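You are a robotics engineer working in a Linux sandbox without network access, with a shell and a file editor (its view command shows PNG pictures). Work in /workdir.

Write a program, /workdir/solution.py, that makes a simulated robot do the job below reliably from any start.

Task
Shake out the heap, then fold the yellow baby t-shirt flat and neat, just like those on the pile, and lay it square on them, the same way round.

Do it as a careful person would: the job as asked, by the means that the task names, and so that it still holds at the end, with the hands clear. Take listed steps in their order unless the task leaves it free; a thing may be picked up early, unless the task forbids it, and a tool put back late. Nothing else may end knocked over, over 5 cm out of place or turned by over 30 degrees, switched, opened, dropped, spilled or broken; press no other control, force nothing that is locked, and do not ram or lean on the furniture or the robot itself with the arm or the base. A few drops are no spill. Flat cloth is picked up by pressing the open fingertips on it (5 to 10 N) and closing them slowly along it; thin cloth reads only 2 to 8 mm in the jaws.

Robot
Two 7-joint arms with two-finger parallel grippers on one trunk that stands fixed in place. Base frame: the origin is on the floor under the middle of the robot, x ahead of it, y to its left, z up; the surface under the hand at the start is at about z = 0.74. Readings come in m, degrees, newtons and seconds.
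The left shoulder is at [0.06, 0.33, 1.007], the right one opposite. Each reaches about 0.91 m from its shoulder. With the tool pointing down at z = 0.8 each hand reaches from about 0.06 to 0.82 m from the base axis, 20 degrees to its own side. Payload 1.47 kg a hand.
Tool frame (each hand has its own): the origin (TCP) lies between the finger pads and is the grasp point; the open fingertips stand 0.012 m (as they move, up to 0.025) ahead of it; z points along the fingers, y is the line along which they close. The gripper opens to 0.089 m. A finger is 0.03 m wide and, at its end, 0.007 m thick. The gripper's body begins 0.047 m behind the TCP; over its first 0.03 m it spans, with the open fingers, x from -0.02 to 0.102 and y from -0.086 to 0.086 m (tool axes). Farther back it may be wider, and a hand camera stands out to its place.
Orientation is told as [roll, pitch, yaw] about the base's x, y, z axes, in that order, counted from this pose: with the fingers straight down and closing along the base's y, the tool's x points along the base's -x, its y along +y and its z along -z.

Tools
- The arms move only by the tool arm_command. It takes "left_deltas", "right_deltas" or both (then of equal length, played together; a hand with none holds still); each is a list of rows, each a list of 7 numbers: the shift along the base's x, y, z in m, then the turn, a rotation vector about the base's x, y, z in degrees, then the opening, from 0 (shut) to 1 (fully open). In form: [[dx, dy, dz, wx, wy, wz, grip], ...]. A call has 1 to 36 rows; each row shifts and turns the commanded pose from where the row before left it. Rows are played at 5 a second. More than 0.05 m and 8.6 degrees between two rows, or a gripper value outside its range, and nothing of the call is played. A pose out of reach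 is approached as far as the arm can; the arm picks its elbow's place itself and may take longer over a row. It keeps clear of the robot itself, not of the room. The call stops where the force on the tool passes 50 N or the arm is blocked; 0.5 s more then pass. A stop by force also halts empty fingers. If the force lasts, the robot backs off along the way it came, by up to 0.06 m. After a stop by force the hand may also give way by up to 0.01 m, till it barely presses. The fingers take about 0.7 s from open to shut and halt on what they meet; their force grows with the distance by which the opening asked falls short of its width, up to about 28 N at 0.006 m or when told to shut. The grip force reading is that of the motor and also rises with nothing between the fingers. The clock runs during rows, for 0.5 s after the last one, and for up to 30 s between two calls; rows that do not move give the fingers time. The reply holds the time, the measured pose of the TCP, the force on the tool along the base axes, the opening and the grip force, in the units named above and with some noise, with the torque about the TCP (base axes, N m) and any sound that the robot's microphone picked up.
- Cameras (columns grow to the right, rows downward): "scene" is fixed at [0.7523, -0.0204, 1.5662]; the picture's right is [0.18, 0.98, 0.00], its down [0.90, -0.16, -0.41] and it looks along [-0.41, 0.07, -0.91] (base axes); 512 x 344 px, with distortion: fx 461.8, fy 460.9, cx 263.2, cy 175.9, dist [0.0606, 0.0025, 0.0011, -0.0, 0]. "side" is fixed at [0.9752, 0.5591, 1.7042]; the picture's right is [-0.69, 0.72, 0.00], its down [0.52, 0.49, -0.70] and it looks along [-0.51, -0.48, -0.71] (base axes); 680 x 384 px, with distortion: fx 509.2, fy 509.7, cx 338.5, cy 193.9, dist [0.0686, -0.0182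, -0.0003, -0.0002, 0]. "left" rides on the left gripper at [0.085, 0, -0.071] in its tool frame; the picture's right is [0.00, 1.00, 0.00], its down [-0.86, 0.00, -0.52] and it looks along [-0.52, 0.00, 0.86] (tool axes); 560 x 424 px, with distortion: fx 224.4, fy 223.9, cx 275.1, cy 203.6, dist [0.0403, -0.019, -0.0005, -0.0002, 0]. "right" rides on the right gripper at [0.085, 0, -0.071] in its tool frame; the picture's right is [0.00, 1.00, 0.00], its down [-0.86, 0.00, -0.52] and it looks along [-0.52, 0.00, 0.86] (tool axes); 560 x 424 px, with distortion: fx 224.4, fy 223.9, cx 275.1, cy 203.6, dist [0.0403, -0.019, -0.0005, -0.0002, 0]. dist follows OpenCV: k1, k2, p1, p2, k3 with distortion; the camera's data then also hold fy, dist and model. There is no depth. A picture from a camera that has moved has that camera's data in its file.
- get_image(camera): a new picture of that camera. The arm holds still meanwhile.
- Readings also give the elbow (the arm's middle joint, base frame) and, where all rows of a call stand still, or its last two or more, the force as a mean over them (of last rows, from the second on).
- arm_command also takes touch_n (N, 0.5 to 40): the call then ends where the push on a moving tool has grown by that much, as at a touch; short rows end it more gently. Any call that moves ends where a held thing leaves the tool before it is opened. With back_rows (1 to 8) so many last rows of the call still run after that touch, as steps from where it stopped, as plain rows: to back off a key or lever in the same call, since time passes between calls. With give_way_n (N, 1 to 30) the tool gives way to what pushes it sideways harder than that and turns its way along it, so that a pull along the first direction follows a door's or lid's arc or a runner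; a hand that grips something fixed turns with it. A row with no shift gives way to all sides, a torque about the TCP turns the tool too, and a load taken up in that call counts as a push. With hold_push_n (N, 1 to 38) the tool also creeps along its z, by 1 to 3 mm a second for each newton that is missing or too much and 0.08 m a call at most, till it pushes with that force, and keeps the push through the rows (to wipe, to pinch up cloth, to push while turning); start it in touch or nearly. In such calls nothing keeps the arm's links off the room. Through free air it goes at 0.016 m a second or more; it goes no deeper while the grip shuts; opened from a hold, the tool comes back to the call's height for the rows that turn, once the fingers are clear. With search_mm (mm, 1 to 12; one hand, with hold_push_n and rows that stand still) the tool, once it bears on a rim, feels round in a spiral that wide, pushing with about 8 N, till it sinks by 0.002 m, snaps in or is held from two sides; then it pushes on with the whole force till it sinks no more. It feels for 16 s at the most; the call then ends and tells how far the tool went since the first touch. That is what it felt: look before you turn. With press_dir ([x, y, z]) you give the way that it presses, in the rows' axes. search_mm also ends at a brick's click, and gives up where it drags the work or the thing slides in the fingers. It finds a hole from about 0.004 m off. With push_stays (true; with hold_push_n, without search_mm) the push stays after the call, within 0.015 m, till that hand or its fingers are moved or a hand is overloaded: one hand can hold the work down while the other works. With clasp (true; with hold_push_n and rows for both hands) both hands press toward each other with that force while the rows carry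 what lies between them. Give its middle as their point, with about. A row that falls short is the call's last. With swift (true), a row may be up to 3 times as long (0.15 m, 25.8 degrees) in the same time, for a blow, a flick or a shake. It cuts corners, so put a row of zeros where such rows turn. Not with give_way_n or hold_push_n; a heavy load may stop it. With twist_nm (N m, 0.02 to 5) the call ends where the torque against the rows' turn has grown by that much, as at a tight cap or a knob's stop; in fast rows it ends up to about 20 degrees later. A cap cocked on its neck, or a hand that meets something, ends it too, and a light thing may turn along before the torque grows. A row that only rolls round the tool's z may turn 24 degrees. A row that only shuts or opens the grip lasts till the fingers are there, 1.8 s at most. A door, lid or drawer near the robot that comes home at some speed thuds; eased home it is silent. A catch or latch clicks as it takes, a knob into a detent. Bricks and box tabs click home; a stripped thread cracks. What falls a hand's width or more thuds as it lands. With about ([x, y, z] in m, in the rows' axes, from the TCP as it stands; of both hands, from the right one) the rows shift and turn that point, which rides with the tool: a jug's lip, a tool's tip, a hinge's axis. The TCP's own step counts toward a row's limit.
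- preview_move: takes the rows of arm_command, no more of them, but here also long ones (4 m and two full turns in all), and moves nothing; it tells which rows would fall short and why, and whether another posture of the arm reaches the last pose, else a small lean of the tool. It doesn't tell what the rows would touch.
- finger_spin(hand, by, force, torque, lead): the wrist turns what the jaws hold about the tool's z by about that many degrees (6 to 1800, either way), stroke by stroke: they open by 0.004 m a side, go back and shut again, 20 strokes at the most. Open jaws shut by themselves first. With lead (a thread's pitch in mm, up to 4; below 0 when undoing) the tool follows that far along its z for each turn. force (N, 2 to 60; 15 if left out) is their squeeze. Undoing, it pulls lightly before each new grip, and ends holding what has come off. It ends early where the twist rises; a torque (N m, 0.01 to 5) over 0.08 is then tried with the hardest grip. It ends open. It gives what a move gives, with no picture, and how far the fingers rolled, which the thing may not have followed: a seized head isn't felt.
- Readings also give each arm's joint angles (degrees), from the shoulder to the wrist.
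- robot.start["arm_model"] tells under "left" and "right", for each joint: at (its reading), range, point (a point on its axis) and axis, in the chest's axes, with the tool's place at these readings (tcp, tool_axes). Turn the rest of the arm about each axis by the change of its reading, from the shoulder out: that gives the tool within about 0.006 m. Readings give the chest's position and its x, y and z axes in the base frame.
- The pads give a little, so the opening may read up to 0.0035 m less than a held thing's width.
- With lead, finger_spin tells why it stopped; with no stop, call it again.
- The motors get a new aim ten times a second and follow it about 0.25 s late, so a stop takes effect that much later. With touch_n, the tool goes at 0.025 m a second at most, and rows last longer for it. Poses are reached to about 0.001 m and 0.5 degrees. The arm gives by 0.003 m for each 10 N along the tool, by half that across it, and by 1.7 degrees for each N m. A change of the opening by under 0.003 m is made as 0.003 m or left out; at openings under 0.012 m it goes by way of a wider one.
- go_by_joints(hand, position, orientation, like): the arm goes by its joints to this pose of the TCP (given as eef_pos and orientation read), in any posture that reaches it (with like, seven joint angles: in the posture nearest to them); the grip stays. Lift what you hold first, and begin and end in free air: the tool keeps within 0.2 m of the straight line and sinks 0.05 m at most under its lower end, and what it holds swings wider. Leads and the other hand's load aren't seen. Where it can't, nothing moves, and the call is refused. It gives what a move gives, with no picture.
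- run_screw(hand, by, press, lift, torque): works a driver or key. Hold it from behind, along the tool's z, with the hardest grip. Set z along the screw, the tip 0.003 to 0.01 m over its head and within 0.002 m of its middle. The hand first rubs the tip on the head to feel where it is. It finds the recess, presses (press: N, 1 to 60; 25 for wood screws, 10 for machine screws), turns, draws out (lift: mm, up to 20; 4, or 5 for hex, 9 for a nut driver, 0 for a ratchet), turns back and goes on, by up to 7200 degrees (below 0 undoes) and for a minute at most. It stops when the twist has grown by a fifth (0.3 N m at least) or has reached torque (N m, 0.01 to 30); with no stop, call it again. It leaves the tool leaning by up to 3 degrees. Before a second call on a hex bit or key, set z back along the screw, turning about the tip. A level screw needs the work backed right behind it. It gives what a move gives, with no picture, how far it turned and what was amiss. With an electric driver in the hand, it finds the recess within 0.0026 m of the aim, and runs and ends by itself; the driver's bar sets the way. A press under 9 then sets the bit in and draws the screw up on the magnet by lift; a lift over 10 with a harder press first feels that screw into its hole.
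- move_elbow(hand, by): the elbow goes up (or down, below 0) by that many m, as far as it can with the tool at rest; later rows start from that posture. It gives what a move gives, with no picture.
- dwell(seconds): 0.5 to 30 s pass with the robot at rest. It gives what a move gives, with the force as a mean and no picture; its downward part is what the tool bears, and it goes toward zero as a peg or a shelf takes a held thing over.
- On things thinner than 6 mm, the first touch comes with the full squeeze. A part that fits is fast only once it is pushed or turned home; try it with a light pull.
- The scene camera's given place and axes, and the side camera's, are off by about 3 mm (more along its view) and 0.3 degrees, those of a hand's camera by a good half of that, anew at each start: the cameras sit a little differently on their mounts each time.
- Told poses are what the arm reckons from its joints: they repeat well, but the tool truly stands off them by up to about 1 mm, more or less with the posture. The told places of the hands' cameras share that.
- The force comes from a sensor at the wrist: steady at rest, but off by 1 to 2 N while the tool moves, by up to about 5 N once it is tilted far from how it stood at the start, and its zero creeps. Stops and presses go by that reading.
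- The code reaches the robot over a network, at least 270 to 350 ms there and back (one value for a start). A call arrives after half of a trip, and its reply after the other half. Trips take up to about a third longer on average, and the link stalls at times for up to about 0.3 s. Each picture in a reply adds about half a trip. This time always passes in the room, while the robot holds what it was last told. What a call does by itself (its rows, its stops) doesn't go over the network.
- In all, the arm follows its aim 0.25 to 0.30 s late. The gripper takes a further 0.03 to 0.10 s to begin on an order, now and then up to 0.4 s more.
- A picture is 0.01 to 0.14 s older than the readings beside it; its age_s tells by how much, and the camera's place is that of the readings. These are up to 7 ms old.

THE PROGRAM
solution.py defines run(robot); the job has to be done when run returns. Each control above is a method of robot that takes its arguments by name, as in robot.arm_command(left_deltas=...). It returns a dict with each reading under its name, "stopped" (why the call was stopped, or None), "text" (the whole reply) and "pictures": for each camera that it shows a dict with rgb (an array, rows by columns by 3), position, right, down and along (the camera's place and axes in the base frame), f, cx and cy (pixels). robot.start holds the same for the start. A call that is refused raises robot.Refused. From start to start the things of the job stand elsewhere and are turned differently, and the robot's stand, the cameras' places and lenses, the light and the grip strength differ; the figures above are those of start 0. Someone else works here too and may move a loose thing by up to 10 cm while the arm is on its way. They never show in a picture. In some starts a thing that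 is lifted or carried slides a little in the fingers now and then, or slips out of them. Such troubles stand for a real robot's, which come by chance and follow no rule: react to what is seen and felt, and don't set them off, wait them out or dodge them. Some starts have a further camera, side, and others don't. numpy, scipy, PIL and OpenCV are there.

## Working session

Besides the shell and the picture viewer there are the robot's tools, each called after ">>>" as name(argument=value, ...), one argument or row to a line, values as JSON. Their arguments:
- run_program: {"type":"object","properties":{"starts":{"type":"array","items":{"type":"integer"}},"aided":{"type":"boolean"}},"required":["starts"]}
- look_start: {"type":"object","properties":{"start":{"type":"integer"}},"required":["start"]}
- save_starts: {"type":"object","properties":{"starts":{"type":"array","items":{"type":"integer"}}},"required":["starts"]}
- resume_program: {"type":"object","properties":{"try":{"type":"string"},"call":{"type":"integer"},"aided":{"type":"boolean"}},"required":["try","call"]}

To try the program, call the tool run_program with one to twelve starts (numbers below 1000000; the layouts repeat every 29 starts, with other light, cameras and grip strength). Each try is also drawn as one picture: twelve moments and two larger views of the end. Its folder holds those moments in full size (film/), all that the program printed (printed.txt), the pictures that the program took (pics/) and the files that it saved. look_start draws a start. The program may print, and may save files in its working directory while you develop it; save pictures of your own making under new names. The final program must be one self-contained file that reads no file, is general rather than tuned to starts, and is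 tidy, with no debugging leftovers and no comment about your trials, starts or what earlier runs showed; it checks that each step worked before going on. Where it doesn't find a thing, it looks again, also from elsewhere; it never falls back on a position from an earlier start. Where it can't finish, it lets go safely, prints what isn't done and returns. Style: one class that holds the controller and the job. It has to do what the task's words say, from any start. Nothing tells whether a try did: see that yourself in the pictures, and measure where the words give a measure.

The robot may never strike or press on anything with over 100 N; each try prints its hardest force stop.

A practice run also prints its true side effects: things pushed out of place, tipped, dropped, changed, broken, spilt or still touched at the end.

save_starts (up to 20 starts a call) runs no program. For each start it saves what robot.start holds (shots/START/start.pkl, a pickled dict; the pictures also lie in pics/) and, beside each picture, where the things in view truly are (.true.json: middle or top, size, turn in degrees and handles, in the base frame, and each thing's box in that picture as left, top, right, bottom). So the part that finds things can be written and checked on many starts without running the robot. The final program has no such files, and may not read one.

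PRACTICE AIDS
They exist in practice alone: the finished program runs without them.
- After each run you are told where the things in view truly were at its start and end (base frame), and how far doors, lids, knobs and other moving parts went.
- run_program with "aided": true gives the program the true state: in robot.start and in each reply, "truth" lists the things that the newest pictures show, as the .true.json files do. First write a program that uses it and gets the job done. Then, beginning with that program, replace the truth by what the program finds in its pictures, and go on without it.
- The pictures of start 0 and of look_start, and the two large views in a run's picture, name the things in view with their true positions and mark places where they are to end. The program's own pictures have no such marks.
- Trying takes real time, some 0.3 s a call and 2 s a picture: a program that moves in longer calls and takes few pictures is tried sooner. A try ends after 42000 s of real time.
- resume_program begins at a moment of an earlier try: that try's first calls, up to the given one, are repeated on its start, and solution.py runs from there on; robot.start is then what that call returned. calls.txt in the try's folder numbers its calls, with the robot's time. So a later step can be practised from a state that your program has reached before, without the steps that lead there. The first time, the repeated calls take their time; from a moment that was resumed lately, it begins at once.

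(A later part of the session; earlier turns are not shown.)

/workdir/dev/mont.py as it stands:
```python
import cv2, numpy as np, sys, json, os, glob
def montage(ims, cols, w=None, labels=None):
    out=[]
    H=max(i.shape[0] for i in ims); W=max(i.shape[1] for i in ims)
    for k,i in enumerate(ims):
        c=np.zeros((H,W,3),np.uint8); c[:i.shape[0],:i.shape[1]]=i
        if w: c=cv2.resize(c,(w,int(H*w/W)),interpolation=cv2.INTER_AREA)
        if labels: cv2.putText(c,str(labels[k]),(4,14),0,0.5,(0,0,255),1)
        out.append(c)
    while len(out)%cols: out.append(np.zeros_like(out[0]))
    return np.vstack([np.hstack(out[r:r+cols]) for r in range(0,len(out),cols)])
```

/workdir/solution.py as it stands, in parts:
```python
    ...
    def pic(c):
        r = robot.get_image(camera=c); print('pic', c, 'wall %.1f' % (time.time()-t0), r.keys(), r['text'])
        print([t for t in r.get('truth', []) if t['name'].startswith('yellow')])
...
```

>>> run_program(
  starts=[0],
  aided=true,
)

```text
start 0: the program ran to its end; ended at 28 s after 16 calls; force stops 0; side effects: none; picture: runs/005_start0/film.png
truly, at the start (base frame, m): yellow baby t-shirt middle [0.56, 0.079, 0.771], its own corners (two of the hem, then the upper outer ends) [[0.609, 0.112, 0.742], [0.566, 0.102, 0.742], [0.474, 0.12, 0.744], [0.593, -0.021, 0.741]], the middle of its top edge [0.482, 0.028, 0.75], 25% lying open; folded baby t-shirt middle [0.553, -0.278, 0.779], turned -87.0 degrees; folded baby t-shirt middle [0.561, -0.276, 0.759], turned -89.0 degrees; display board middle [0.559, -0.273, 0.744], turned -88.0 degrees
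truly, at the end (base frame, m): yellow baby t-shirt middle [0.526, 0.014, 0.768], its own corners (two of the hem, then the upper outer ends) [[0.549, 0.086, 0.742], [0.533, 0.027, 0.775], [0.479, 0.014, 0.741], [0.65, 0.013, 0.741]], the middle of its top edge [0.531, 0.009, 0.744], 23% lying open; folded baby t-shirt middle [0.553, -0.278, 0.779], turned -87.0 degrees; folded baby t-shirt middle [0.561, -0.276, 0.759], turned -89.0 degrees; display board middle [0.559, -0.273, 0.744], turned -88.0 degrees
', 'centre': [0.57, 0.08, 1.075], 'corners': [[0.497, 0.087, 1.05], [0.521, 0.033, 0.989], [0.677, 0.038, 1.036], [0.597, 0.16, 1.049]], 'top_z': 1.188, 'own_corners': [[0.566, 0.135, 1.022], [0.575, 0.101, 1.064], [0.511, 0.051, 0.981], [0.647, 0.021, 0.966]], 'lies_open': 0.16, 'neck': [0.556, 0.025, 1.003]}]
shake wall 107.8 t 17.8 None [0.56, 0.0891, 1.1783] [-0.1, 0.2, -0.2] 0.0065 []
time: 17.8
left_eef_pos: [0.56, 0.0891, 1.1783]
left_orientation: [0.0, 0.0, 0.0]
left_wrist_force: [-0.1, 0.2, -0.2]
left_ft_torque: [-0.02, 0.0, 0.01]
left_finger_gap: 0.0065
left_finger_force: 21.6
left_joint angles: [175.3, -41.6, -100.8, 42.7, -47.4, 117.7, -135.9]
left_elbow: [0.266, 0.2948, 1.2201]
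left hand out of reach, approached as far as the arm can: row 1 (row 1: joint 1 at its end (1 is at the shoulder); short by 0.071 m and 0.0 degrees)
right_eef_pos: [0.5799, -0.2772, 0.9307]
right_orientation: [-0.1, 0.1, -0.1]
right_wrist_force: [0.0, 0.0, 0.3]
right_ft_torque: [0.0, 0.01, -0.01]
right_finger_gap: 0.0889
right_finger_force: 0.1
right_joint angles: [12.6, 12.0, -7.3, 108.3, 1.7, 59.9, -175.3]
right_elbow: [0.1709, -0.3119, 1.2831]
left joints allow a turn about the tool's z of: [40.0, -310.0]
chest position: [-0.0001, 0.0001, 1.007]
chest axes: [[1.0, 0.0, 0.0], [0.0, 1.0, 0.0], [0.0, 0.0, 1.0]]
pic side wall 112.7 dict_keys(['stopped', 'text', 'taken', 'truth', 'pictures']) taken
[{'name': 'yellow baby t-shirt', 'centre': [0.57, 0.08, 1.104], 'corners': [[0.496, 0.087, 1.08], [0.556, 0.026, 1.032], [0.677, 0.041, 1.065], [0.595, 0.16, 1.078]], 'top_z': 1.217, 'own_corners': [[0.565, 0.134, 1.051], [0.575, 0.101, 1.094], [0.511, 0.054, 1.01], [0.648, 0.026, 0.994]], 'lies_open': 0.15, 'neck': [0.556, 0.026, 1.032]}]
move wall 141.1 t 20.6 None [0.5604, 0.0904, 0.9505] [-0.1, 0.2, -0.4] 0.0065 []
move wall 164.7 t 22.5 None [0.5, -0.0008, 0.8] [0.3, 0.1, 0.5] 0.0065 []
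open wall 183.0 t 24.8 None [0.4999, -0.0006, 0.8003] [-0.1, 0.0, 0.1] 0.0886 []
move wall 196.5 t 27.2 None [0.5602, 0.0901, 1.0502] [-0.1, 0.1, -0.1] 0.0886 []
pic left wall 197.2 dict_keys(['stopped', 'text', 'taken', 'truth', 'pictures']) taken
[{'name': 'yellow baby t-shirt', 'centre': [0.526, 0.014, 0.768], 'corners': [[0.453, -0.026, 0.811], [0.633, -0.039, 0.748], [0.577, 0.102, 0.762], [0.477, 0.063, 0.752]], 'top_z': 0.837, 'own_corners': [[0.549, 0.086, 0.742], [0.533, 0.027, 0.775], [0.479, 0.014, 0.741], [0.65, 0.013, 0.741]], 'lies_open': 0.23, 'neck': [0.531, 0.009, 0.744]}]
```

```bash
cd /workdir; grep -E "wall" runs/005_start0/printed.txt | cut -c1-150; ls runs/005_start0/pics; python3 -c "
import sys; sys.path.insert(0,'dev')
from mont import *
fs=sorted(glob.glob('runs/005_start0/pics/*.png'))[4:]
cv2.imwrite('viz/a.jpg',montage([cv2.imread(f) for f in fs],3,None,[os.path.basename(f) for f in fs]))"
```

```text
move wall 1.8 t 3.2 None [0.4169, 0.2012, 1.0658] [0.0, 0.0, 0.0] 0.0889 []
pic right wall 2.6 dict_keys(['stopped', 'text', 'taken', 'truth', 'pictures']) taken
move wall 4.1 t 6.3 None [0.5803, 0.0802, 0.93] [-0.2, 0.0, -0.1] 0.0889 []
pic left wall 4.8 dict_keys(['stopped', 'text', 'taken', 'truth', 'pictures']) taken
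move wall 8.8 t 8.7 None [0.5593, 0.0905, 0.8101] [-0.2, 0.1, 0.0] 0.0889 []
close wall 43.4 t 12.2 None [0.5594, 0.0905, 0.8106] [-0.1, 0.3, 0.0] 0.0065 []
move wall 75.2 t 15.0 None [0.5605, 0.0895, 1.1497] [-0.1, 0.2, -0.3] 0.0065 []
pic side wall 79.3 dict_keys(['stopped', 'text', 'taken', 'truth', 'pictures']) taken
pic right wall 85.9 dict_keys(['stopped', 'text', 'taken', 'truth', 'pictures']) taken
shake wall 107.8 t 17.8 None [0.56, 0.0891, 1.1783] [-0.1, 0.2, -0.2] 0.0065 []
pic side wall 112.7 dict_keys(['stopped', 'text', 'taken', 'truth', 'pictures']) taken
move wall 141.1 t 20.6 None [0.5604, 0.0904, 0.9505] [-0.1, 0.2, -0.4] 0.0065 []
move wall 164.7 t 22.5 None [0.5, -0.0008, 0.8] [0.3, 0.1, 0.5] 0.0065 []
open wall 183.0 t 24.8 None [0.4999, -0.0006, 0.8003] [-0.1, 0.0, 0.1] 0.0886 []
move wall 196.5 t 27.2 None [0.5602, 0.0901, 1.0502] [-0.1, 0.1, -0.1] 0.0886 []
pic left wall 197.2 dict_keys(['stopped', 'text', 'taken', 'truth', 'pictures']) taken
000_left.json
000_left.png
000_right.json
000_right.png
000_scene.json
000_scene.png
000_side.json
000_side.png
002_right.json
002_right.png
005_left.json
005_left.png
010_side.json
010_side.png
011_right.json
011_right.png
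014_side.json
014_side.png
020_left.json
020_left.png
```

View /workdir/runs/005_start0/film.png

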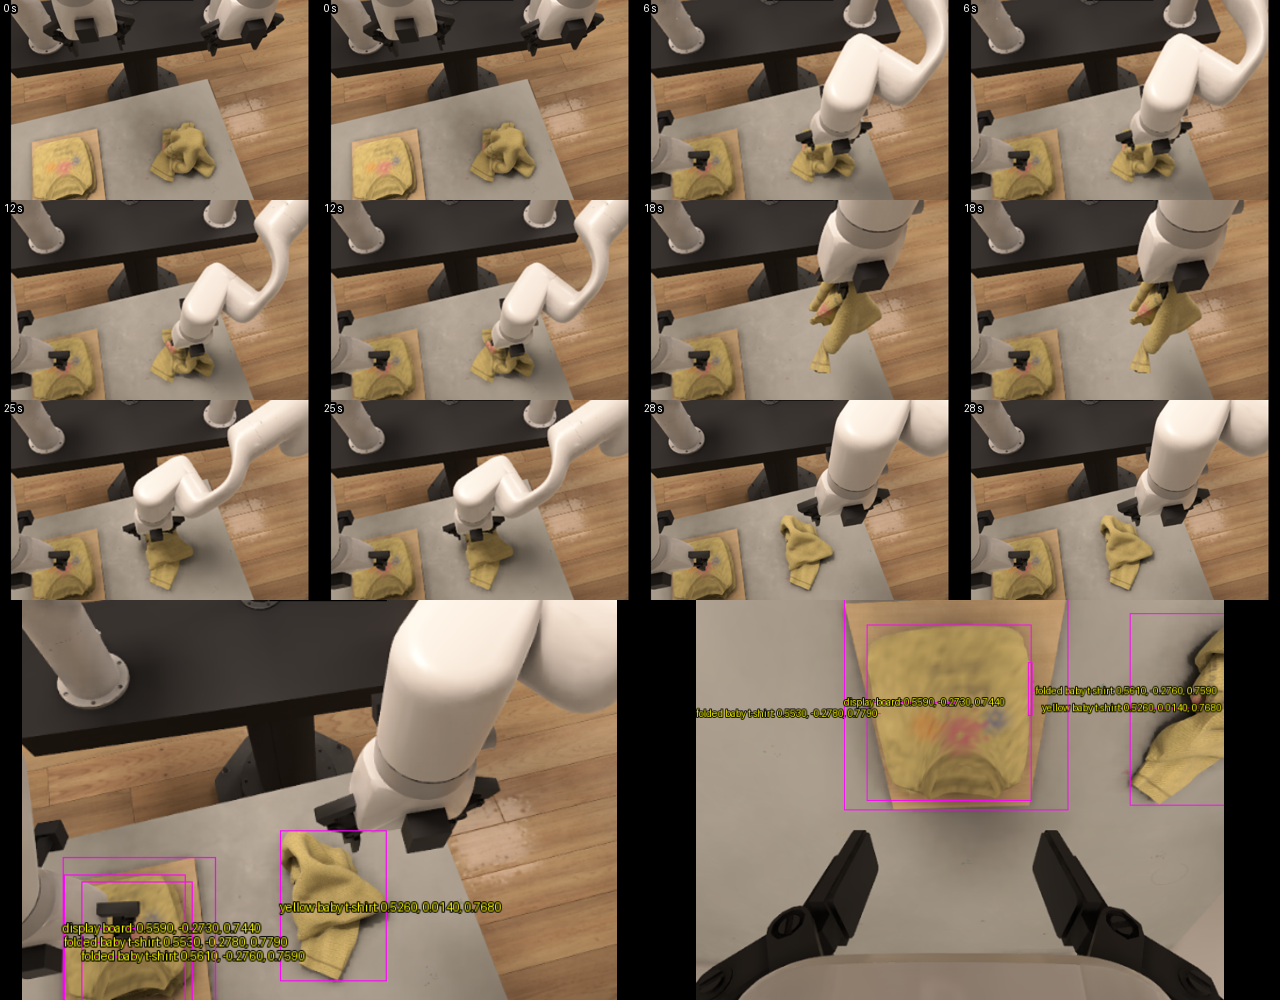

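View /workdir/viz/a.jpg

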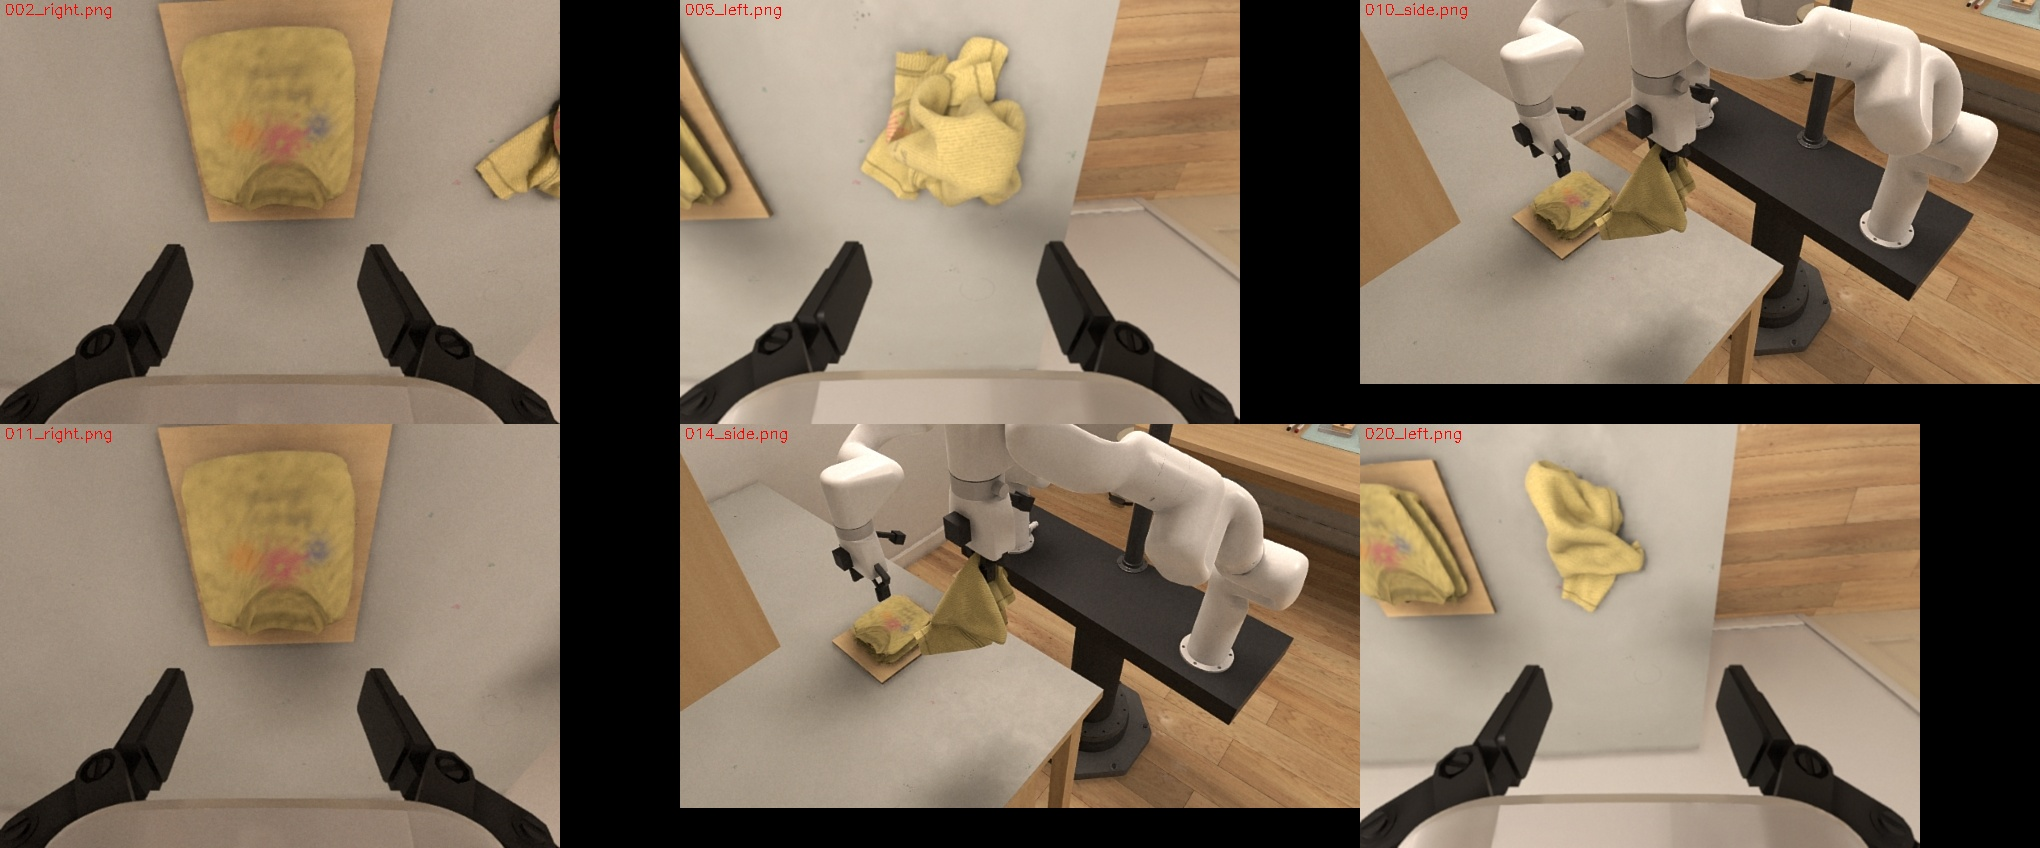

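```bash
cd /workdir; cat > dev/geo.py <<'E'
import numpy as np, cv2, json, glob, os, pickle
def load_pic(path):
    d=json.load(open(path[:-4]+'.json'))
    for k in ('position','right','down','along','dist'): d[k]=np.array(d[k],float)
    d['rgb']=cv2.imread(path)[:,:,::-1].copy()
    return d
def project(pic,P):
    P=np.asarray(P,float)-pic['position']
    x,y,z=P@pic['right'],P@pic['down'],P@pic['along']
    z=np.where(z>1e-3,z,np.nan)
    x,y=x/z,y/z
    k1,k2,p1,p2,k3=pic.get('dist',np.zeros(5))
    r2=x*x+y*y
    r2=np.where(r2<3.0,r2,np.nan)
    k=1+r2*(k1+r2*(k2+r2*k3))
    u=x*k+2*p1*x*y+p2*(r2+2*x*x); v=y*k+p1*(r2+2*y*y)+2*p2*x*y
    return np.stack([pic['f']*u+pic['cx'],pic.get('fy',pic['f'])*v+pic['cy']],-1)
def ortho(pic,x0,x1,y0,y1,res=0.001,z=0.742):
    xs=np.arange(x1,x0,-res); ys=np.arange(y1,y0,-res)
    X,Y=np.meshgrid(xs,ys,indexing='ij')
    uv=np.nan_to_num(project(pic,np.stack([X,Y,np.full_like(X,z)],-1)),nan=-10).astype(np.float32)
    return cv2.remap(pic['rgb'],uv[...,0],uv[...,1],cv2.INTER_CUBIC)
def truth(s):
    T={}
    for f in glob.glob(f'/workdir/shots/{s}/pics/*.true.json'):
        for t in json.load(open(f))['things']: T[(t['name'],tuple(t['centre']))]=t
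    return sorted(T.values(),key=lambda t:(t['name'],t['centre'][2]))
E
python3 -c "
import sys; sys.path.insert(0,'dev')
from mont import *; from geo import *
ims=[]
for s in range(29):
    o=None
    for c in ['side','scene','right','left']:
        p=load_pic(f'shots/{s}/pics/000_{c}.png')
        im=ortho(p,0.1,1.1,-0.65,0.6,0.004)
        if c in('left','right'): continue
        if o is None: o=im
        else: m=im.sum(2)>0; o[m]=im[m]
    o=o[:,:,::-1].copy()
    px=lambda x,y:(int((0.6-y)/0.004),int((1.1-x)/0.004))
    for y,col in((.33,(255,0,0)),(-.33,(0,0,255))): cv2.circle(o,px(.06,y),int(.72/.004),col,1)
    for x in np.arange(.2,1.1,.1):
        for y in np.arange(-.6,.6,.1): cv2.circle(o,px(x,y),1,(0,0,0) if abs(y)>.01 and abs(x-.5)>.01 else (0,0,255),-1)
    ims.append(o)
cv2.imwrite('viz/a.jpg',montage(ims,6,None,list(range(29))))
"
```

```text
(no output)
```

View /workdir/viz/a.jpg

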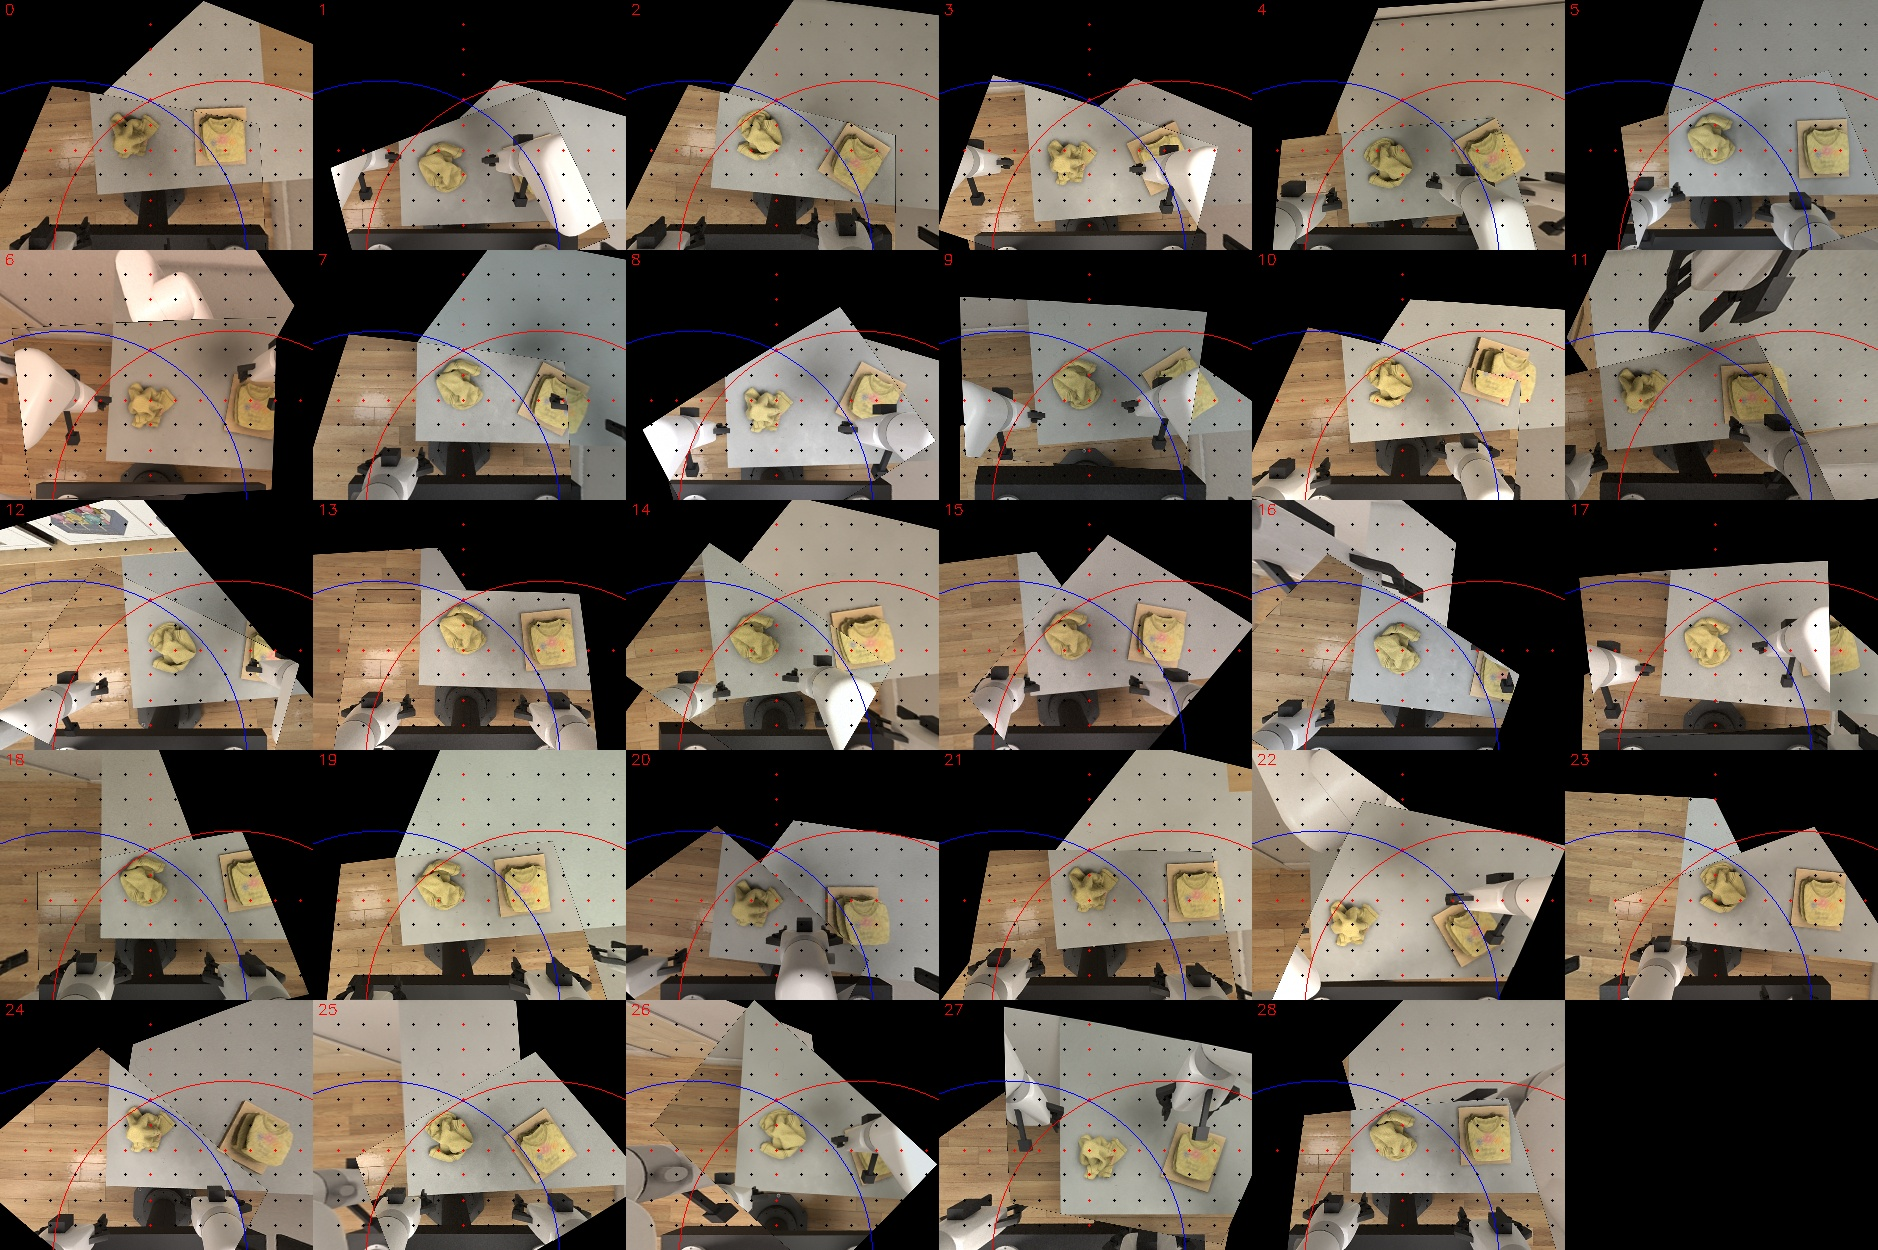

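```bash
cd /workdir; cat > dev/base.py <<'E'
import numpy as np, time, cv2, pickle
from scipy.spatial.transform import Rotation as Rot
from geo import project, ortho
R0=np.diag([-1.,1,-1])
SH={'left':np.array([.06,.33,1.007]),'right':np.array([.06,-.33,1.007])}
def rv(v): return Rot.from_rotvec(np.radians(v)).as_matrix()
def tool(yaw,tilt=(0,0)): return rv([tilt[0],tilt[1],0])@rv([0,0,yaw])@R0
def reach(hand,p,R):
    z=R[:,2]; w=p-0.247*z-SH[hand]; a=w@z
    return np.hypot(a,np.linalg.norm(w-a*z)-0.076)
def auto_tilt(hand,p,lim=0.62):
    d=(p-SH[hand])[:2]; d/=np.linalg.norm(d)
    for t in range(0,91,2):
        tilt=np.array([d[1],-d[0]])*t
        if reach(hand,p,tool(0,tilt))<lim: break
    return tilt
class Base:
    def __init__(s,robot):
        s.robot=robot; s.r=robot.start; s.t0=time.time()
        s.yaw={}; s.grip={}
        for h,sg in(('left',1),('right',-1)):
            y=s.split(h)[0]
            d=s.pos(h)-SH[h]; az=np.degrees(np.arctan2(d[1],d[0]))
            j7=s.r[h+'_joint angles'][6]
            guess=az+sg*(180+j7)
            s.yaw[h]=y+360*round((guess-y)/360)
            s.grip[h]=1.0 if s.r[h+'_finger_gap']>0.085 else (0.0 if s.r[h+'_finger_force']>5 else s.r[h+'_finger_gap']/0.089)
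        s.truth=robot.start.get('truth')
        s.n=0
    def pos(s,h): return np.array(s.r[h+'_eef_pos'])
    def R(s,h): return Rot.from_euler('xyz',s.r[h+'_orientation'],degrees=True).as_matrix()@R0
    def split(s,h):
        R=s.R(h); z=R[:,2]; ax=np.cross([0,0,-1],z); n=np.linalg.norm(ax)
        tilt=ax/max(n,1e-9)*np.degrees(np.arctan2(n,-z[2]))
        Y=rv(tilt).T@R@R0
        return np.degrees(np.arctan2(Y[1,0],Y[0,0])),tilt[:2]
    def cur(s,h):
        y,t=s.split(h); y+=360*round((s.yaw[h]-y)/360)
        return np.r_[s.pos(h),y,t,s.grip[h]]
    def log(s,tag):
        r=s.r
        print('[%d] %s wall %.0f t %.1f'%(s.n,tag,time.time()-s.t0,r['time']),r['stopped'] or '',
          *['%s %s %s F%s g%.4f'%(h[0],np.round(s.pos(h),3).tolist(),np.round(s.cur(h)[3:6]).astype(int).tolist(),r[h+'_wrist_force'],r[h+'_finger_gap']) for h in SH],flush=True)
        for l in r['text'].split('\n'):
            if ':' not in l or not any(l.startswith(k) for k in('time','left_','right_','chest','left joints','right joints')): print('    !',l)
    def call(s,tag,fn,**kw):
        s.r=getattr(s.robot,fn)(**kw); s.n+=1
        s.log(tag); return s.r
    def W(s,h,p=None,yaw=None,tilt=None,grip=None,n=0):
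        return dict(p=p,yaw=yaw,tilt=tilt,grip=grip,n=n)
    def go(s,tag='go',step=0.045,turn=8.0,swift=False,left=None,right=None,**kw):
        plan={h:w for h,w in(('left',left),('right',right)) if w is not None}
        plan={h:(w if isinstance(w,list) else [w]) for h,w in plan.items()}
        N=max(len(w) for w in plan.values())
        cur={h:s.cur(h) for h in plan}; path={h:[cur[h]] for h in plan}
        for k in range(N):
            goal={}; n=1
            for h,ws in plan.items():
                g=cur[h].copy(); w=ws[k] if k<len(ws) else {}
                if w.get('p') is not None: g[:3]=w['p']
                if w.get('d') is not None: g[:3]+=w['d']
                if w.get('yaw') is not None: g[3]=w['yaw']
                t=w.get('tilt')
                if isinstance(t,str): g[4:6]=auto_tilt(h,g[:3])
                elif t is not None: g[4:6]=t
                if w.get('grip') is not None: g[6]=w['grip']
                goal[h]=g
                n=max(n,w.get('n',0),int(np.ceil(np.linalg.norm(g[:3]-cur[h][:3])/step)),int(np.ceil((abs(g[3]-cur[h][3])+np.linalg.norm(g[4:6]-cur[h][4:6]))/turn)))
            for h in plan:
                path[h]+=[cur[h]+(goal[h]-cur[h])*i/n for i in range(1,n+1)]; cur[h]=goal[h]
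        rows={}
        for h,P in path.items():
            rows[h]=[[*map(float,b[:3]-a[:3]),*map(float,Rot.from_matrix(tool(b[3],b[4:6])@tool(a[3],a[4:6]).T).as_rotvec(degrees=True)),float(np.clip(b[6],0,1))] for a,b in zip(P,P[1:])]
        n=len(next(iter(rows.values())))
        if swift: kw['swift']=True
        for i in range(0,n,36):
            for h in plan: s.yaw[h]=path[h][min(i+36,n)][3]; s.grip[h]=float(path[h][min(i+36,n)][6])
            s.call(tag,'arm_command',**{h+'_deltas':r[i:i+36] for h,r in rows.items()},**kw)
            if s.r['stopped']: break
        return s.r
    def fast(s,tag='fast',**kw): return s.go(tag,step=0.10,turn=20,swift=True,**kw)
    def pic(s,*cams):
        for c in cams:
            r=s.robot.get_image(camera=c); s.n+=1
            if 'truth' in r: s.truth=r['truth']
        y=s.shirt()
        print('[%d] pic'%s.n,cams,y and {k:y[k] for k in('own_corners','neck','lies_open','top_z')},flush=True)
        return r['pictures'][c]
    def shirt(s):
        t=[t for t in (s.truth or []) if t['name'].startswith('yellow')]
        return t[0] if t else None
    def pick_yaw(s,h,p,ang,want=None):
        """yaw whose closing axis lies along ang (deg)"""
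        d=np.r_[p[:2]]-SH[h][:2]; az=np.degrees(np.arctan2(d[1],d[0])); sg=1 if h=='left' else -1
        if want is None: want=sg*225
        c=[ang-90+180*k for k in range(-4,5)]
        c=[y for y in c if 25<sg*(y-az)<335]
        return min(c,key=lambda y:abs(y-want))
    def pinch(s,spots,opening=0.6,push=7,n=8,z0=0.742):
        """spots: hand -> (xy, closing angle, wanted yaw)"""
        ws={}
        for h,(xy,ang,want) in spots.items():
            p=np.r_[xy[:2],z0+0.10]; yaw=s.pick_yaw(h,p,ang,want)
            ws[h]=dict(p=p,yaw=yaw,tilt=auto_tilt(h,p,0.64),grip=opening)
        s.fast('over',**ws)
        s.go('down',**{h:dict(p=np.r_[w['p'][:2],z0+0.032]) for h,w in ws.items()})
        s.go('press',**{h:[dict(n=5),dict(grip=0,n=n),dict(n=2)] for h in ws},hold_push_n=push)
E
cat > solution.py <<'E'
import sys; sys.path.insert(0,'/workdir/dev')
from base import *
def ang(v): return np.degrees(np.arctan2(v[1],v[0]))
def run(robot):
    b=Base(robot)
    y=b.shirt(); c=np.array(y['centre']); oc=np.array(y['own_corners'])
    def inward(p,c,d=0.015):
        u=(c-p)[:2]; u/=np.linalg.norm(u); return p[:2]+d*u, ang(u)+90
    if y['top_z']>0.83:
        l,r=(oc[2],oc[3]) if oc[2][1]>oc[3][1] else (oc[3],oc[2])
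        b.pinch({'left':(*inward(l,c),270),'right':(*inward(r,c),-270)})
        b.go('lift',left=dict(p=[.42,.13,1.10],yaw=270,tilt=(0,0)),right=dict(p=[.42,-.13,1.10],yaw=-270,tilt=(0,0)))
        b.pic('side')
        b.go('stretch',left=dict(d=[0,.1,0]),right=dict(d=[0,-.1,0]),touch_n=3)
        b.pic('side','scene')
        z=lambda d:dict(d=[0,0,d])
        sh=[z(.08),z(-.08)]*3
        b.go('shake',step=.15,swift=True,left=sh,right=sh)
        b.pic('side')
        w=(b.pos('left')-b.pos('right'))[1]/2-.005
        f=lambda sg:[dict(p=[.66,.03+sg*w,1.06],tilt='auto'),dict(p=[.60,.03+sg*w,.9],tilt='auto'),dict(p=[.40,.03+sg*w,.78],tilt=(0,0))]
        b.go('lay',left=f(1),right=f(-1))
        b.go('open',left=[dict(grip=.5,n=2),dict(d=[0,.02,.1])],right=[dict(grip=.5,n=2),dict(d=[0,-.02,.1])])
        b.fast(left=dict(p=[.4,.4,1.05]),right=dict(p=[.45,.03,1.05],yaw=-180,grip=1))
        b.pic('right','scene','side')
        return
    p=oc[3]
    b.pinch({'left':(*inward(p,c),None)})
    hold,free='left','right'
    for k in range(2):
        sg=1 if hold=='left' else -1
        top=np.array([.48,.03,1.24])
        b.go('lift',**{hold:dict(p=top,tilt='auto')},**{free:[dict(d=[0,-sg*.08,.05]),dict(p=[.45,-sg*.3,1.0])]})
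        b.pic('side')
        b.go('shake',step=.15,swift=True,**{hold:[dict(d=[0,0,-.08]),dict(d=[0,0,.08])]*3})
        b.pic('side')
        b.go('lay',**{hold:[dict(p=[.48,.03-sg*.14,1.18],tilt='auto'),dict(p=[.48,.03+sg*.05,.98],tilt='auto'),dict(p=[.48,.03+sg*.26,.87],tilt=(0,0))]})
        b.fast(**{free:dict(p=[.48,.03-sg*.15,1.0],yaw=-sg*270,grip=1)})
        b.pic(free,'scene','side')
        y=b.shirt(); oc=np.array(y['own_corners']); P=b.pos(hold)
        p=oc[np.argmax(np.linalg.norm(oc-P,axis=1))]
        b.pinch({free:(*inward(p,P),-sg*270)})
        if k==0:
            b.go('open',**{hold:[dict(grip=1,n=2),dict(d=[0,sg*.04,.08])]})
            hold,free=free,hold
    b.go('lift',left=dict(p=[.42,.19,1.10],yaw=270,tilt=(0,0)),right=dict(p=[.42,-.13,1.10],yaw=-270,tilt=(0,0)))
    b.go('stretch',left=dict(d=[0,.1,0]),right=dict(d=[0,-.1,0]),touch_n=3)
    b.pic('side','scene','left')
    w=(b.pos('left')-b.pos('right'))[1]/2-.005
    f=lambda sg:[dict(p=[.62,.06+sg*w,1.03],tilt='auto'),dict(p=[.55,.06+sg*w,.9],tilt='auto'),dict(p=[.40,.06+sg*w,.78],tilt=(0,0))]
    b.go('lay',left=f(1),right=f(-1))
    b.go('open',left=[dict(grip=.5,n=2),dict(d=[0,.02,.1])],right=[dict(grip=.5,n=2),dict(d=[0,-.02,.1])])
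    b.fast(left=dict(p=[.4,.4,1.05]),right=dict(p=[.45,.03,1.05],yaw=-180,grip=1))
    b.pic('right','scene','side')
E
```

```text
(no output)
```

>>> run_program(
  starts=[0,1,4],
  aided=true,
)

```text
start 0: the program ran to its end; ended at 31 s after 16 calls; force stops 0; side effects: none; picture: runs/006_start0/film.png
truly, at the start (base frame, m): yellow baby t-shirt middle [0.56, 0.079, 0.771], its own corners (two of the hem, then the upper outer ends) [[0.609, 0.112, 0.742], [0.566, 0.102, 0.742], [0.474, 0.12, 0.744], [0.593, -0.021, 0.741]], the middle of its top edge [0.482, 0.028, 0.75], 25% lying open; folded baby t-shirt middle [0.553, -0.278, 0.779], turned -87.0 degrees; folded baby t-shirt middle [0.561, -0.276, 0.759], turned -89.0 degrees; display board middle [0.559, -0.273, 0.744], turned -88.0 degrees
truly, at the end (base frame, m): yellow baby t-shirt middle [0.47, 0.069, 0.747], its own corners (two of the hem, then the upper outer ends) [[0.621, -0.06, 0.746], [0.618, 0.192, 0.751], [0.433, 0.253, 0.709], [0.375, -0.121, 0.743]], the middle of its top edge [0.434, 0.08, 0.742], 73% lying open; folded baby t-shirt middle [0.553, -0.278, 0.779], turned -87.0 degrees; folded baby t-shirt middle [0.561, -0.276, 0.759], turned -89.0 degrees; display board middle [0.559, -0.273, 0.744], turned -88.0 degrees
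[1] over wall 2 t 3.5  l [0.488, 0.115, 0.842] [155, 0, 0] F[-0.1, 0.1, 0.1] g0.0536 r [0.588, -0.006, 0.842] [-252, 0, 0] F[0.2, -0.4, -0.2] g0.0533
[2] down wall 5 t 5.0  l [0.487, 0.113, 0.775] [154, 0, 0] F[0.1, -0.2, 0.2] g0.0536 r [0.588, -0.008, 0.774] [-252, 0, 0] F[0.1, 0.0, -0.1] g0.0533
[3] press wall 50 t 9.8  l [0.488, 0.112, 0.765] [154, 0, 0] F[0.9, -1.1, 5.5] g0.0043 r [0.591, -0.006, 0.767] [-252, 0, -1] F[0.8, 0.7, 6.4] g0.0036
[4] lift wall 94 t 13.7  l [0.419, 0.132, 1.096] [270, 0, 0] F[0.0, 0.0, 0.1] g0.0043 r [0.417, -0.131, 1.094] [-270, 0, 1] F[0.3, 0.2, -0.1] g0.0036
[5] pic ('side',) {'own_corners': [[0.437, -0.056, 0.844], [0.437, 0.178, 0.882], [0.42, 0.127, 1.072], [0.416, -0.147, 1.08]], 'neck': [0.366, 0.044, 1.012], 'lies_open': 0.26, 'top_z': 1.107}
[6] stretch wall 127 t 16.8 stopped in row 2 (left hand): the force on the tool changed by as much as was asked; the commanded pose now lies on the row's line, as far along as the tool got l [0.418, 0.162, 1.096] [270, 0, 0] F[-0.1, -2.0, -0.1] g0.0043 r [0.417, -0.162, 1.094] [-270, 0, 1] F[0.1, 2.1, -0.2] g0.0036
    ! stopped in row 2 (left hand): the force on the tool changed by as much as was asked; the commanded pose now lies on the row's line, as far along as the tool got
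[8] pic ('side', 'scene') {'own_corners': [[0.433, -0.058, 0.86], [0.446, 0.17, 0.888], [0.419, 0.158, 1.071], [0.416, -0.177, 1.08]], 'neck': [0.397, 0.036, 1.029], 'lies_open': 0.21, 'top_z': 1.107}
[9] shake wall 164 t 20.0  l [0.419, 0.162, 1.096] [270, 0, 0] F[-0.1, -1.9, -0.3] g0.0043 r [0.418, -0.162, 1.097] [-270, 0, 0] F[0.4, 1.9, -0.1] g0.0036
[10] pic ('side',) {'own_corners': [[0.433, -0.061, 0.86], [0.446, 0.172, 0.889], [0.419, 0.157, 1.072], [0.417, -0.178, 1.081]], 'neck': [0.398, 0.036, 1.03], 'lies_open': 0.21, 'top_z': 1.107}
[11] lay wall 216 t 24.9  l [0.4, 0.187, 0.78] [270, 0, 0] F[0.3, -1.2, -0.2] g0.0043 r [0.4, -0.127, 0.778] [-270, 0, 0] F[0.1, 1.2, 0.4] g0.0036
[12] open wall 234 t 27.3  l [0.4, 0.208, 0.879] [270, 0, 0] F[0.1, 0.0, -0.2] g0.0443 r [0.4, -0.148, 0.878] [-270, 0, 0] F[0.0, -0.1, 0.1] g0.0443
[13] fast wall 238 t 29.5  l [0.4, 0.4, 1.05] [270, 0, 0] F[-0.3, 0.0, -0.1] g0.0443 r [0.45, 0.031, 1.05] [-180, 0, 0] F[0.1, -0.1, -0.1] g0.0886
[16] pic ('right', 'scene', 'side') {'own_corners': [[0.621, -0.06, 0.746], [0.618, 0.192, 0.751], [0.433, 0.253, 0.709], [0.375, -0.121, 0.743]], 'neck': [0.434, 0.08, 0.742], 'lies_open': 0.73, 'top_z': 0.771}

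start 1: the program ran to its end; ended at 95 s after 39 calls; force stops 0; side effects: none; picture: runs/006_start1/film.png
truly, at the start (base frame, m): yellow baby t-shirt middle [0.432, 0.086, 0.762], its own corners (two of the hem, then the upper outer ends) [[0.406, 0.038, 0.742], [0.374, 0.097, 0.742], [0.401, 0.133, 0.741], [0.501, 0.01, 0.741]], the middle of its top edge [0.423, 0.115, 0.77], 28% lying open; folded baby t-shirt middle [0.419, -0.295, 0.779], turned -72.0 degrees; folded baby t-shirt middle [0.426, -0.283, 0.759], turned -74.0 degrees; display board middle [0.423, -0.289, 0.744], turned -73.0 degrees
truly, at the end (base frame, m): yellow baby t-shirt middle [0.461, 0.019, 0.748], its own corners (two of the hem, then the upper outer ends) [[0.512, -0.015, 0.766], [0.451, -0.169, 0.751], [0.609, -0.077, 0.742], [0.401, 0.221, 0.767]], the middle of its top edge [0.536, 0.121, 0.744], 57% lying open; folded baby t-shirt middle [0.419, -0.295, 0.779], turned -72.0 degrees; folded baby t-shirt middle [0.426, -0.283, 0.759], turned -74.0 degrees; display board middle [0.423, -0.289, 0.744], turned -73.0 degrees
.13, 'top_z': 1.252}
[21] lay wall 389 t 59.0  l [0.45, 0.301, 0.999] [132, 0, 0] F[0.0, -0.2, 0.0] g0.0888 r [0.479, -0.228, 0.872] [-111, 0, 0] F[-0.1, 0.0, 0.0] g0.0036
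[22] fast wall 403 t 61.3  l [0.481, 0.18, 1.0] [270, 0, 0] F[0.0, 0.0, -0.4] g0.0888 r [0.479, -0.228, 0.872] [-111, 0, 0] F[-0.1, 0.1, -0.1] g0.0036
[25] pic ('left', 'scene', 'side') {'own_corners': [[0.52, -0.115, 0.742], [0.475, -0.239, 0.847], [0.513, -0.025, 0.741], [0.511, 0.115, 0.746]], 'neck': [0.466, 0.01, 0.741], 'lies_open': 0.37, 'top_z': 0.889}
[26] over wall 425 t 65.0  l [0.51, 0.101, 0.843] [265, 0, 0] F[0.1, -0.1, 0.1] g0.0540 r [0.479, -0.228, 0.872] [-111, 0, 0] F[-0.1, 0.3, 0.0] g0.0036
[27] down wall 437 t 67.0  l [0.509, 0.098, 0.773] [265, 0, 0] F[0.2, -0.1, -0.2] g0.0535 r [0.479, -0.228, 0.872] [-111, 0, 0] F[0.0, 0.0, 0.0] g0.0036
[28] press wall 502 t 75.9  l [0.51, 0.097, 0.767] [264, -1, 0] F[-1.8, 0.4, 7.2] g0.0073 r [0.479, -0.228, 0.872] [-111, 0, 0] F[0.0, 0.0, -0.1] g0.0036
[29] lift wall 548 t 81.6  l [0.419, 0.19, 1.096] [270, 1, 0] F[0.4, -1.2, -0.2] g0.0045 r [0.419, -0.131, 1.1] [-270, 0, 0] F[-0.1, 1.1, -0.2] g0.0031
[30] stretch wall 566 t 83.5 stopped in row 1 (left hand): the force on the tool changed by as much as was asked; the commanded pose now lies on the row's line, as far along as the tool got l [0.418, 0.205, 1.096] [270, 1, 0] F[0.3, -2.6, -0.2] g0.0045 r [0.418, -0.145, 1.1] [-270, 0, 0] F[-0.2, 2.7, -0.1] g0.0031
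    ! stopped in row 1 (left hand): the force on the tool changed by as much as was asked; the commanded pose now lies on the row's line, as far along as the tool got
[33] pic ('side', 'scene', 'left') {'own_corners': [[0.446, -0.042, 0.975], [0.418, -0.135, 1.075], [0.414, -0.106, 0.864], [0.418, 0.216, 1.082]], 'neck': [0.418, 0.089, 0.929], 'lies_open': 0.13, 'top_z': 1.117}
[34] lay wall 612 t 88.8  l [0.4, 0.229, 0.78] [270, 0, 0] F[0.6, -2.0, -0.1] g0.0045 r [0.4, -0.111, 0.78] [-270, 0, 0] F[0.4, 1.9, 0.6] g0.0031
[35] open wall 627 t 91.2  l [0.401, 0.25, 0.88] [270, 0, 0] F[0.0, 0.0, -0.7] g0.0445 r [0.401, -0.131, 0.88] [-270, 0, 0] F[0.0, 0.3, 0.1] g0.0445
[36] fast wall 628 t 93.1  l [0.399, 0.399, 1.05] [270, 0, 0] F[0.1, 0.0, -0.4] g0.0445 r [0.45, 0.03, 1.05] [-180, 0, 0] F[0.3, 0.2, 0.2] g0.0888
[39] pic ('right', 'scene', 'side') {'own_corners': [[0.512, -0.015, 0.766], [0.451, -0.169, 0.751], [0.609, -0.077, 0.742], [0.401, 0.221, 0.767]], 'neck': [0.536, 0.121, 0.744], 'lies_open': 0.57, 'top_z': 0.773}

start 4: the program ran to its end; ended at 87 s after 39 calls; force stops 0; side effects: none; picture: runs/006_start4/film.png
truly, at the start (base frame, m): yellow baby t-shirt middle [0.447, 0.057, 0.762], its own corners (two of the hem, then the upper outer ends) [[0.469, 0.106, 0.742], [0.505, 0.05, 0.742], [0.48, 0.012, 0.741], [0.373, 0.129, 0.741]], the middle of its top edge [0.457, 0.029, 0.77], 28% lying open; folded baby t-shirt middle [0.48, -0.338, 0.779], turned -60.0 degrees; folded baby t-shirt middle [0.484, -0.325, 0.759], turned -62.0 degrees; display board middle [0.482, -0.331, 0.744], turned -61.0 degrees
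truly, at the end (base frame, m): yellow baby t-shirt middle [0.458, 0.071, 0.746], its own corners (two of the hem, then the upper outer ends) [[0.606, 0.206, 0.742], [0.608, -0.039, 0.742], [0.385, -0.133, 0.742], [0.395, 0.261, 0.733]], the middle of its top edge [0.438, 0.061, 0.742], 72% lying open
.14, 'top_z': 1.232}
[21] lay wall 395 t 53.2  l [0.45, 0.301, 0.999] [136, 0, 0] F[-0.1, 0.1, 0.2] g0.0888 r [0.48, -0.229, 0.873] [-281, 0, 0] F[0.1, 0.5, 0.1] g0.0040
[22] fast wall 410 t 55.5  l [0.48, 0.18, 1.001] [270, 0, 0] F[-0.2, -0.3, -0.1] g0.0888 r [0.479, -0.229, 0.873] [-281, 0, 0] F[-0.1, 0.1, 0.0] g0.0040
[25] pic ('left', 'scene', 'side') {'own_corners': [[0.512, 0.067, 0.742], [0.479, -0.095, 0.742], [0.476, -0.244, 0.854], [0.432, 0.107, 0.741]], 'neck': [0.457, -0.103, 0.742], 'lies_open': 0.43, 'top_z': 0.872}
[26] over wall 427 t 58.2  l [0.434, 0.092, 0.843] [278, 0, 0] F[-0.5, -0.2, 0.5] g0.0536 r [0.48, -0.229, 0.873] [-281, 0, 0] F[0.4, 0.1, 0.1] g0.0040
[27] down wall 435 t 59.5  l [0.435, 0.092, 0.773] [278, 0, 0] F[-0.2, -0.3, 0.2] g0.0536 r [0.48, -0.229, 0.873] [-281, 0, 0] F[0.0, 0.3, -0.1] g0.0040
[28] press wall 518 t 69.8  l [0.436, 0.091, 0.767] [278, 0, -1] F[0.8, 0.4, 7.1] g0.0064 r [0.48, -0.229, 0.873] [-281, 0, 0] F[-0.1, 0.1, 0.2] g0.0040
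[29] lift wall 545 t 73.1  l [0.417, 0.191, 1.097] [270, 0, 0] F[0.1, -0.5, 0.0] g0.0061 r [0.42, -0.131, 1.1] [-270, 0, 0] F[0.0, -0.2, 0.3] g0.0040
[30] stretch wall 566 t 75.9 stopped in row 2 (right hand): the force on the tool changed by as much as was asked; the commanded pose now lies on the row's line, as far along as the tool got l [0.417, 0.229, 1.097] [270, 0, 0] F[0.1, -2.6, 0.2] g0.0048 r [0.419, -0.168, 1.099] [-270, 0, 0] F[0.0, 2.5, -0.2] g0.0040
    ! stopped in row 2 (right hand): the force on the tool changed by as much as was asked; the commanded pose now lies on the row's line, as far along as the tool got
[33] pic ('side', 'scene', 'left') {'own_corners': [[0.41, 0.163, 0.87], [0.417, -0.074, 0.862], [0.419, -0.183, 1.081], [0.417, 0.238, 1.071]], 'neck': [0.407, 0.025, 1.025], 'lies_open': 0.14, 'top_z': 1.098}
[34] lay wall 609 t 81.1  l [0.4, 0.253, 0.779] [270, 0, 0] F[0.0, -1.2, 0.3] g0.0045 r [0.4, -0.134, 0.781] [-270, 0, 0] F[0.3, 1.0, -0.1] g0.0040
[35] open wall 619 t 83.4  l [0.399, 0.274, 0.879] [270, 0, 0] F[0.0, -0.1, 0.0] g0.0445 r [0.4, -0.154, 0.88] [-270, 0, 0] F[0.0, 0.2, 0.2] g0.0448
[36] fast wall 621 t 85.2  l [0.4, 0.399, 1.049] [270, 0, 0] F[0.4, -0.2, 0.4] g0.0445 r [0.45, 0.029, 1.05] [-180, 0, 0] F[0.2, -0.3, 0.1] g0.0883
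[39] pic ('right', 'scene', 'side') {'own_corners': [[0.606, 0.206, 0.742], [0.608, -0.039, 0.742], [0.385, -0.133, 0.742], [0.395, 0.261, 0.733]], 'neck': [0.438, 0.061, 0.742], 'lies_open': 0.72, 'top_z': 0.763}
```

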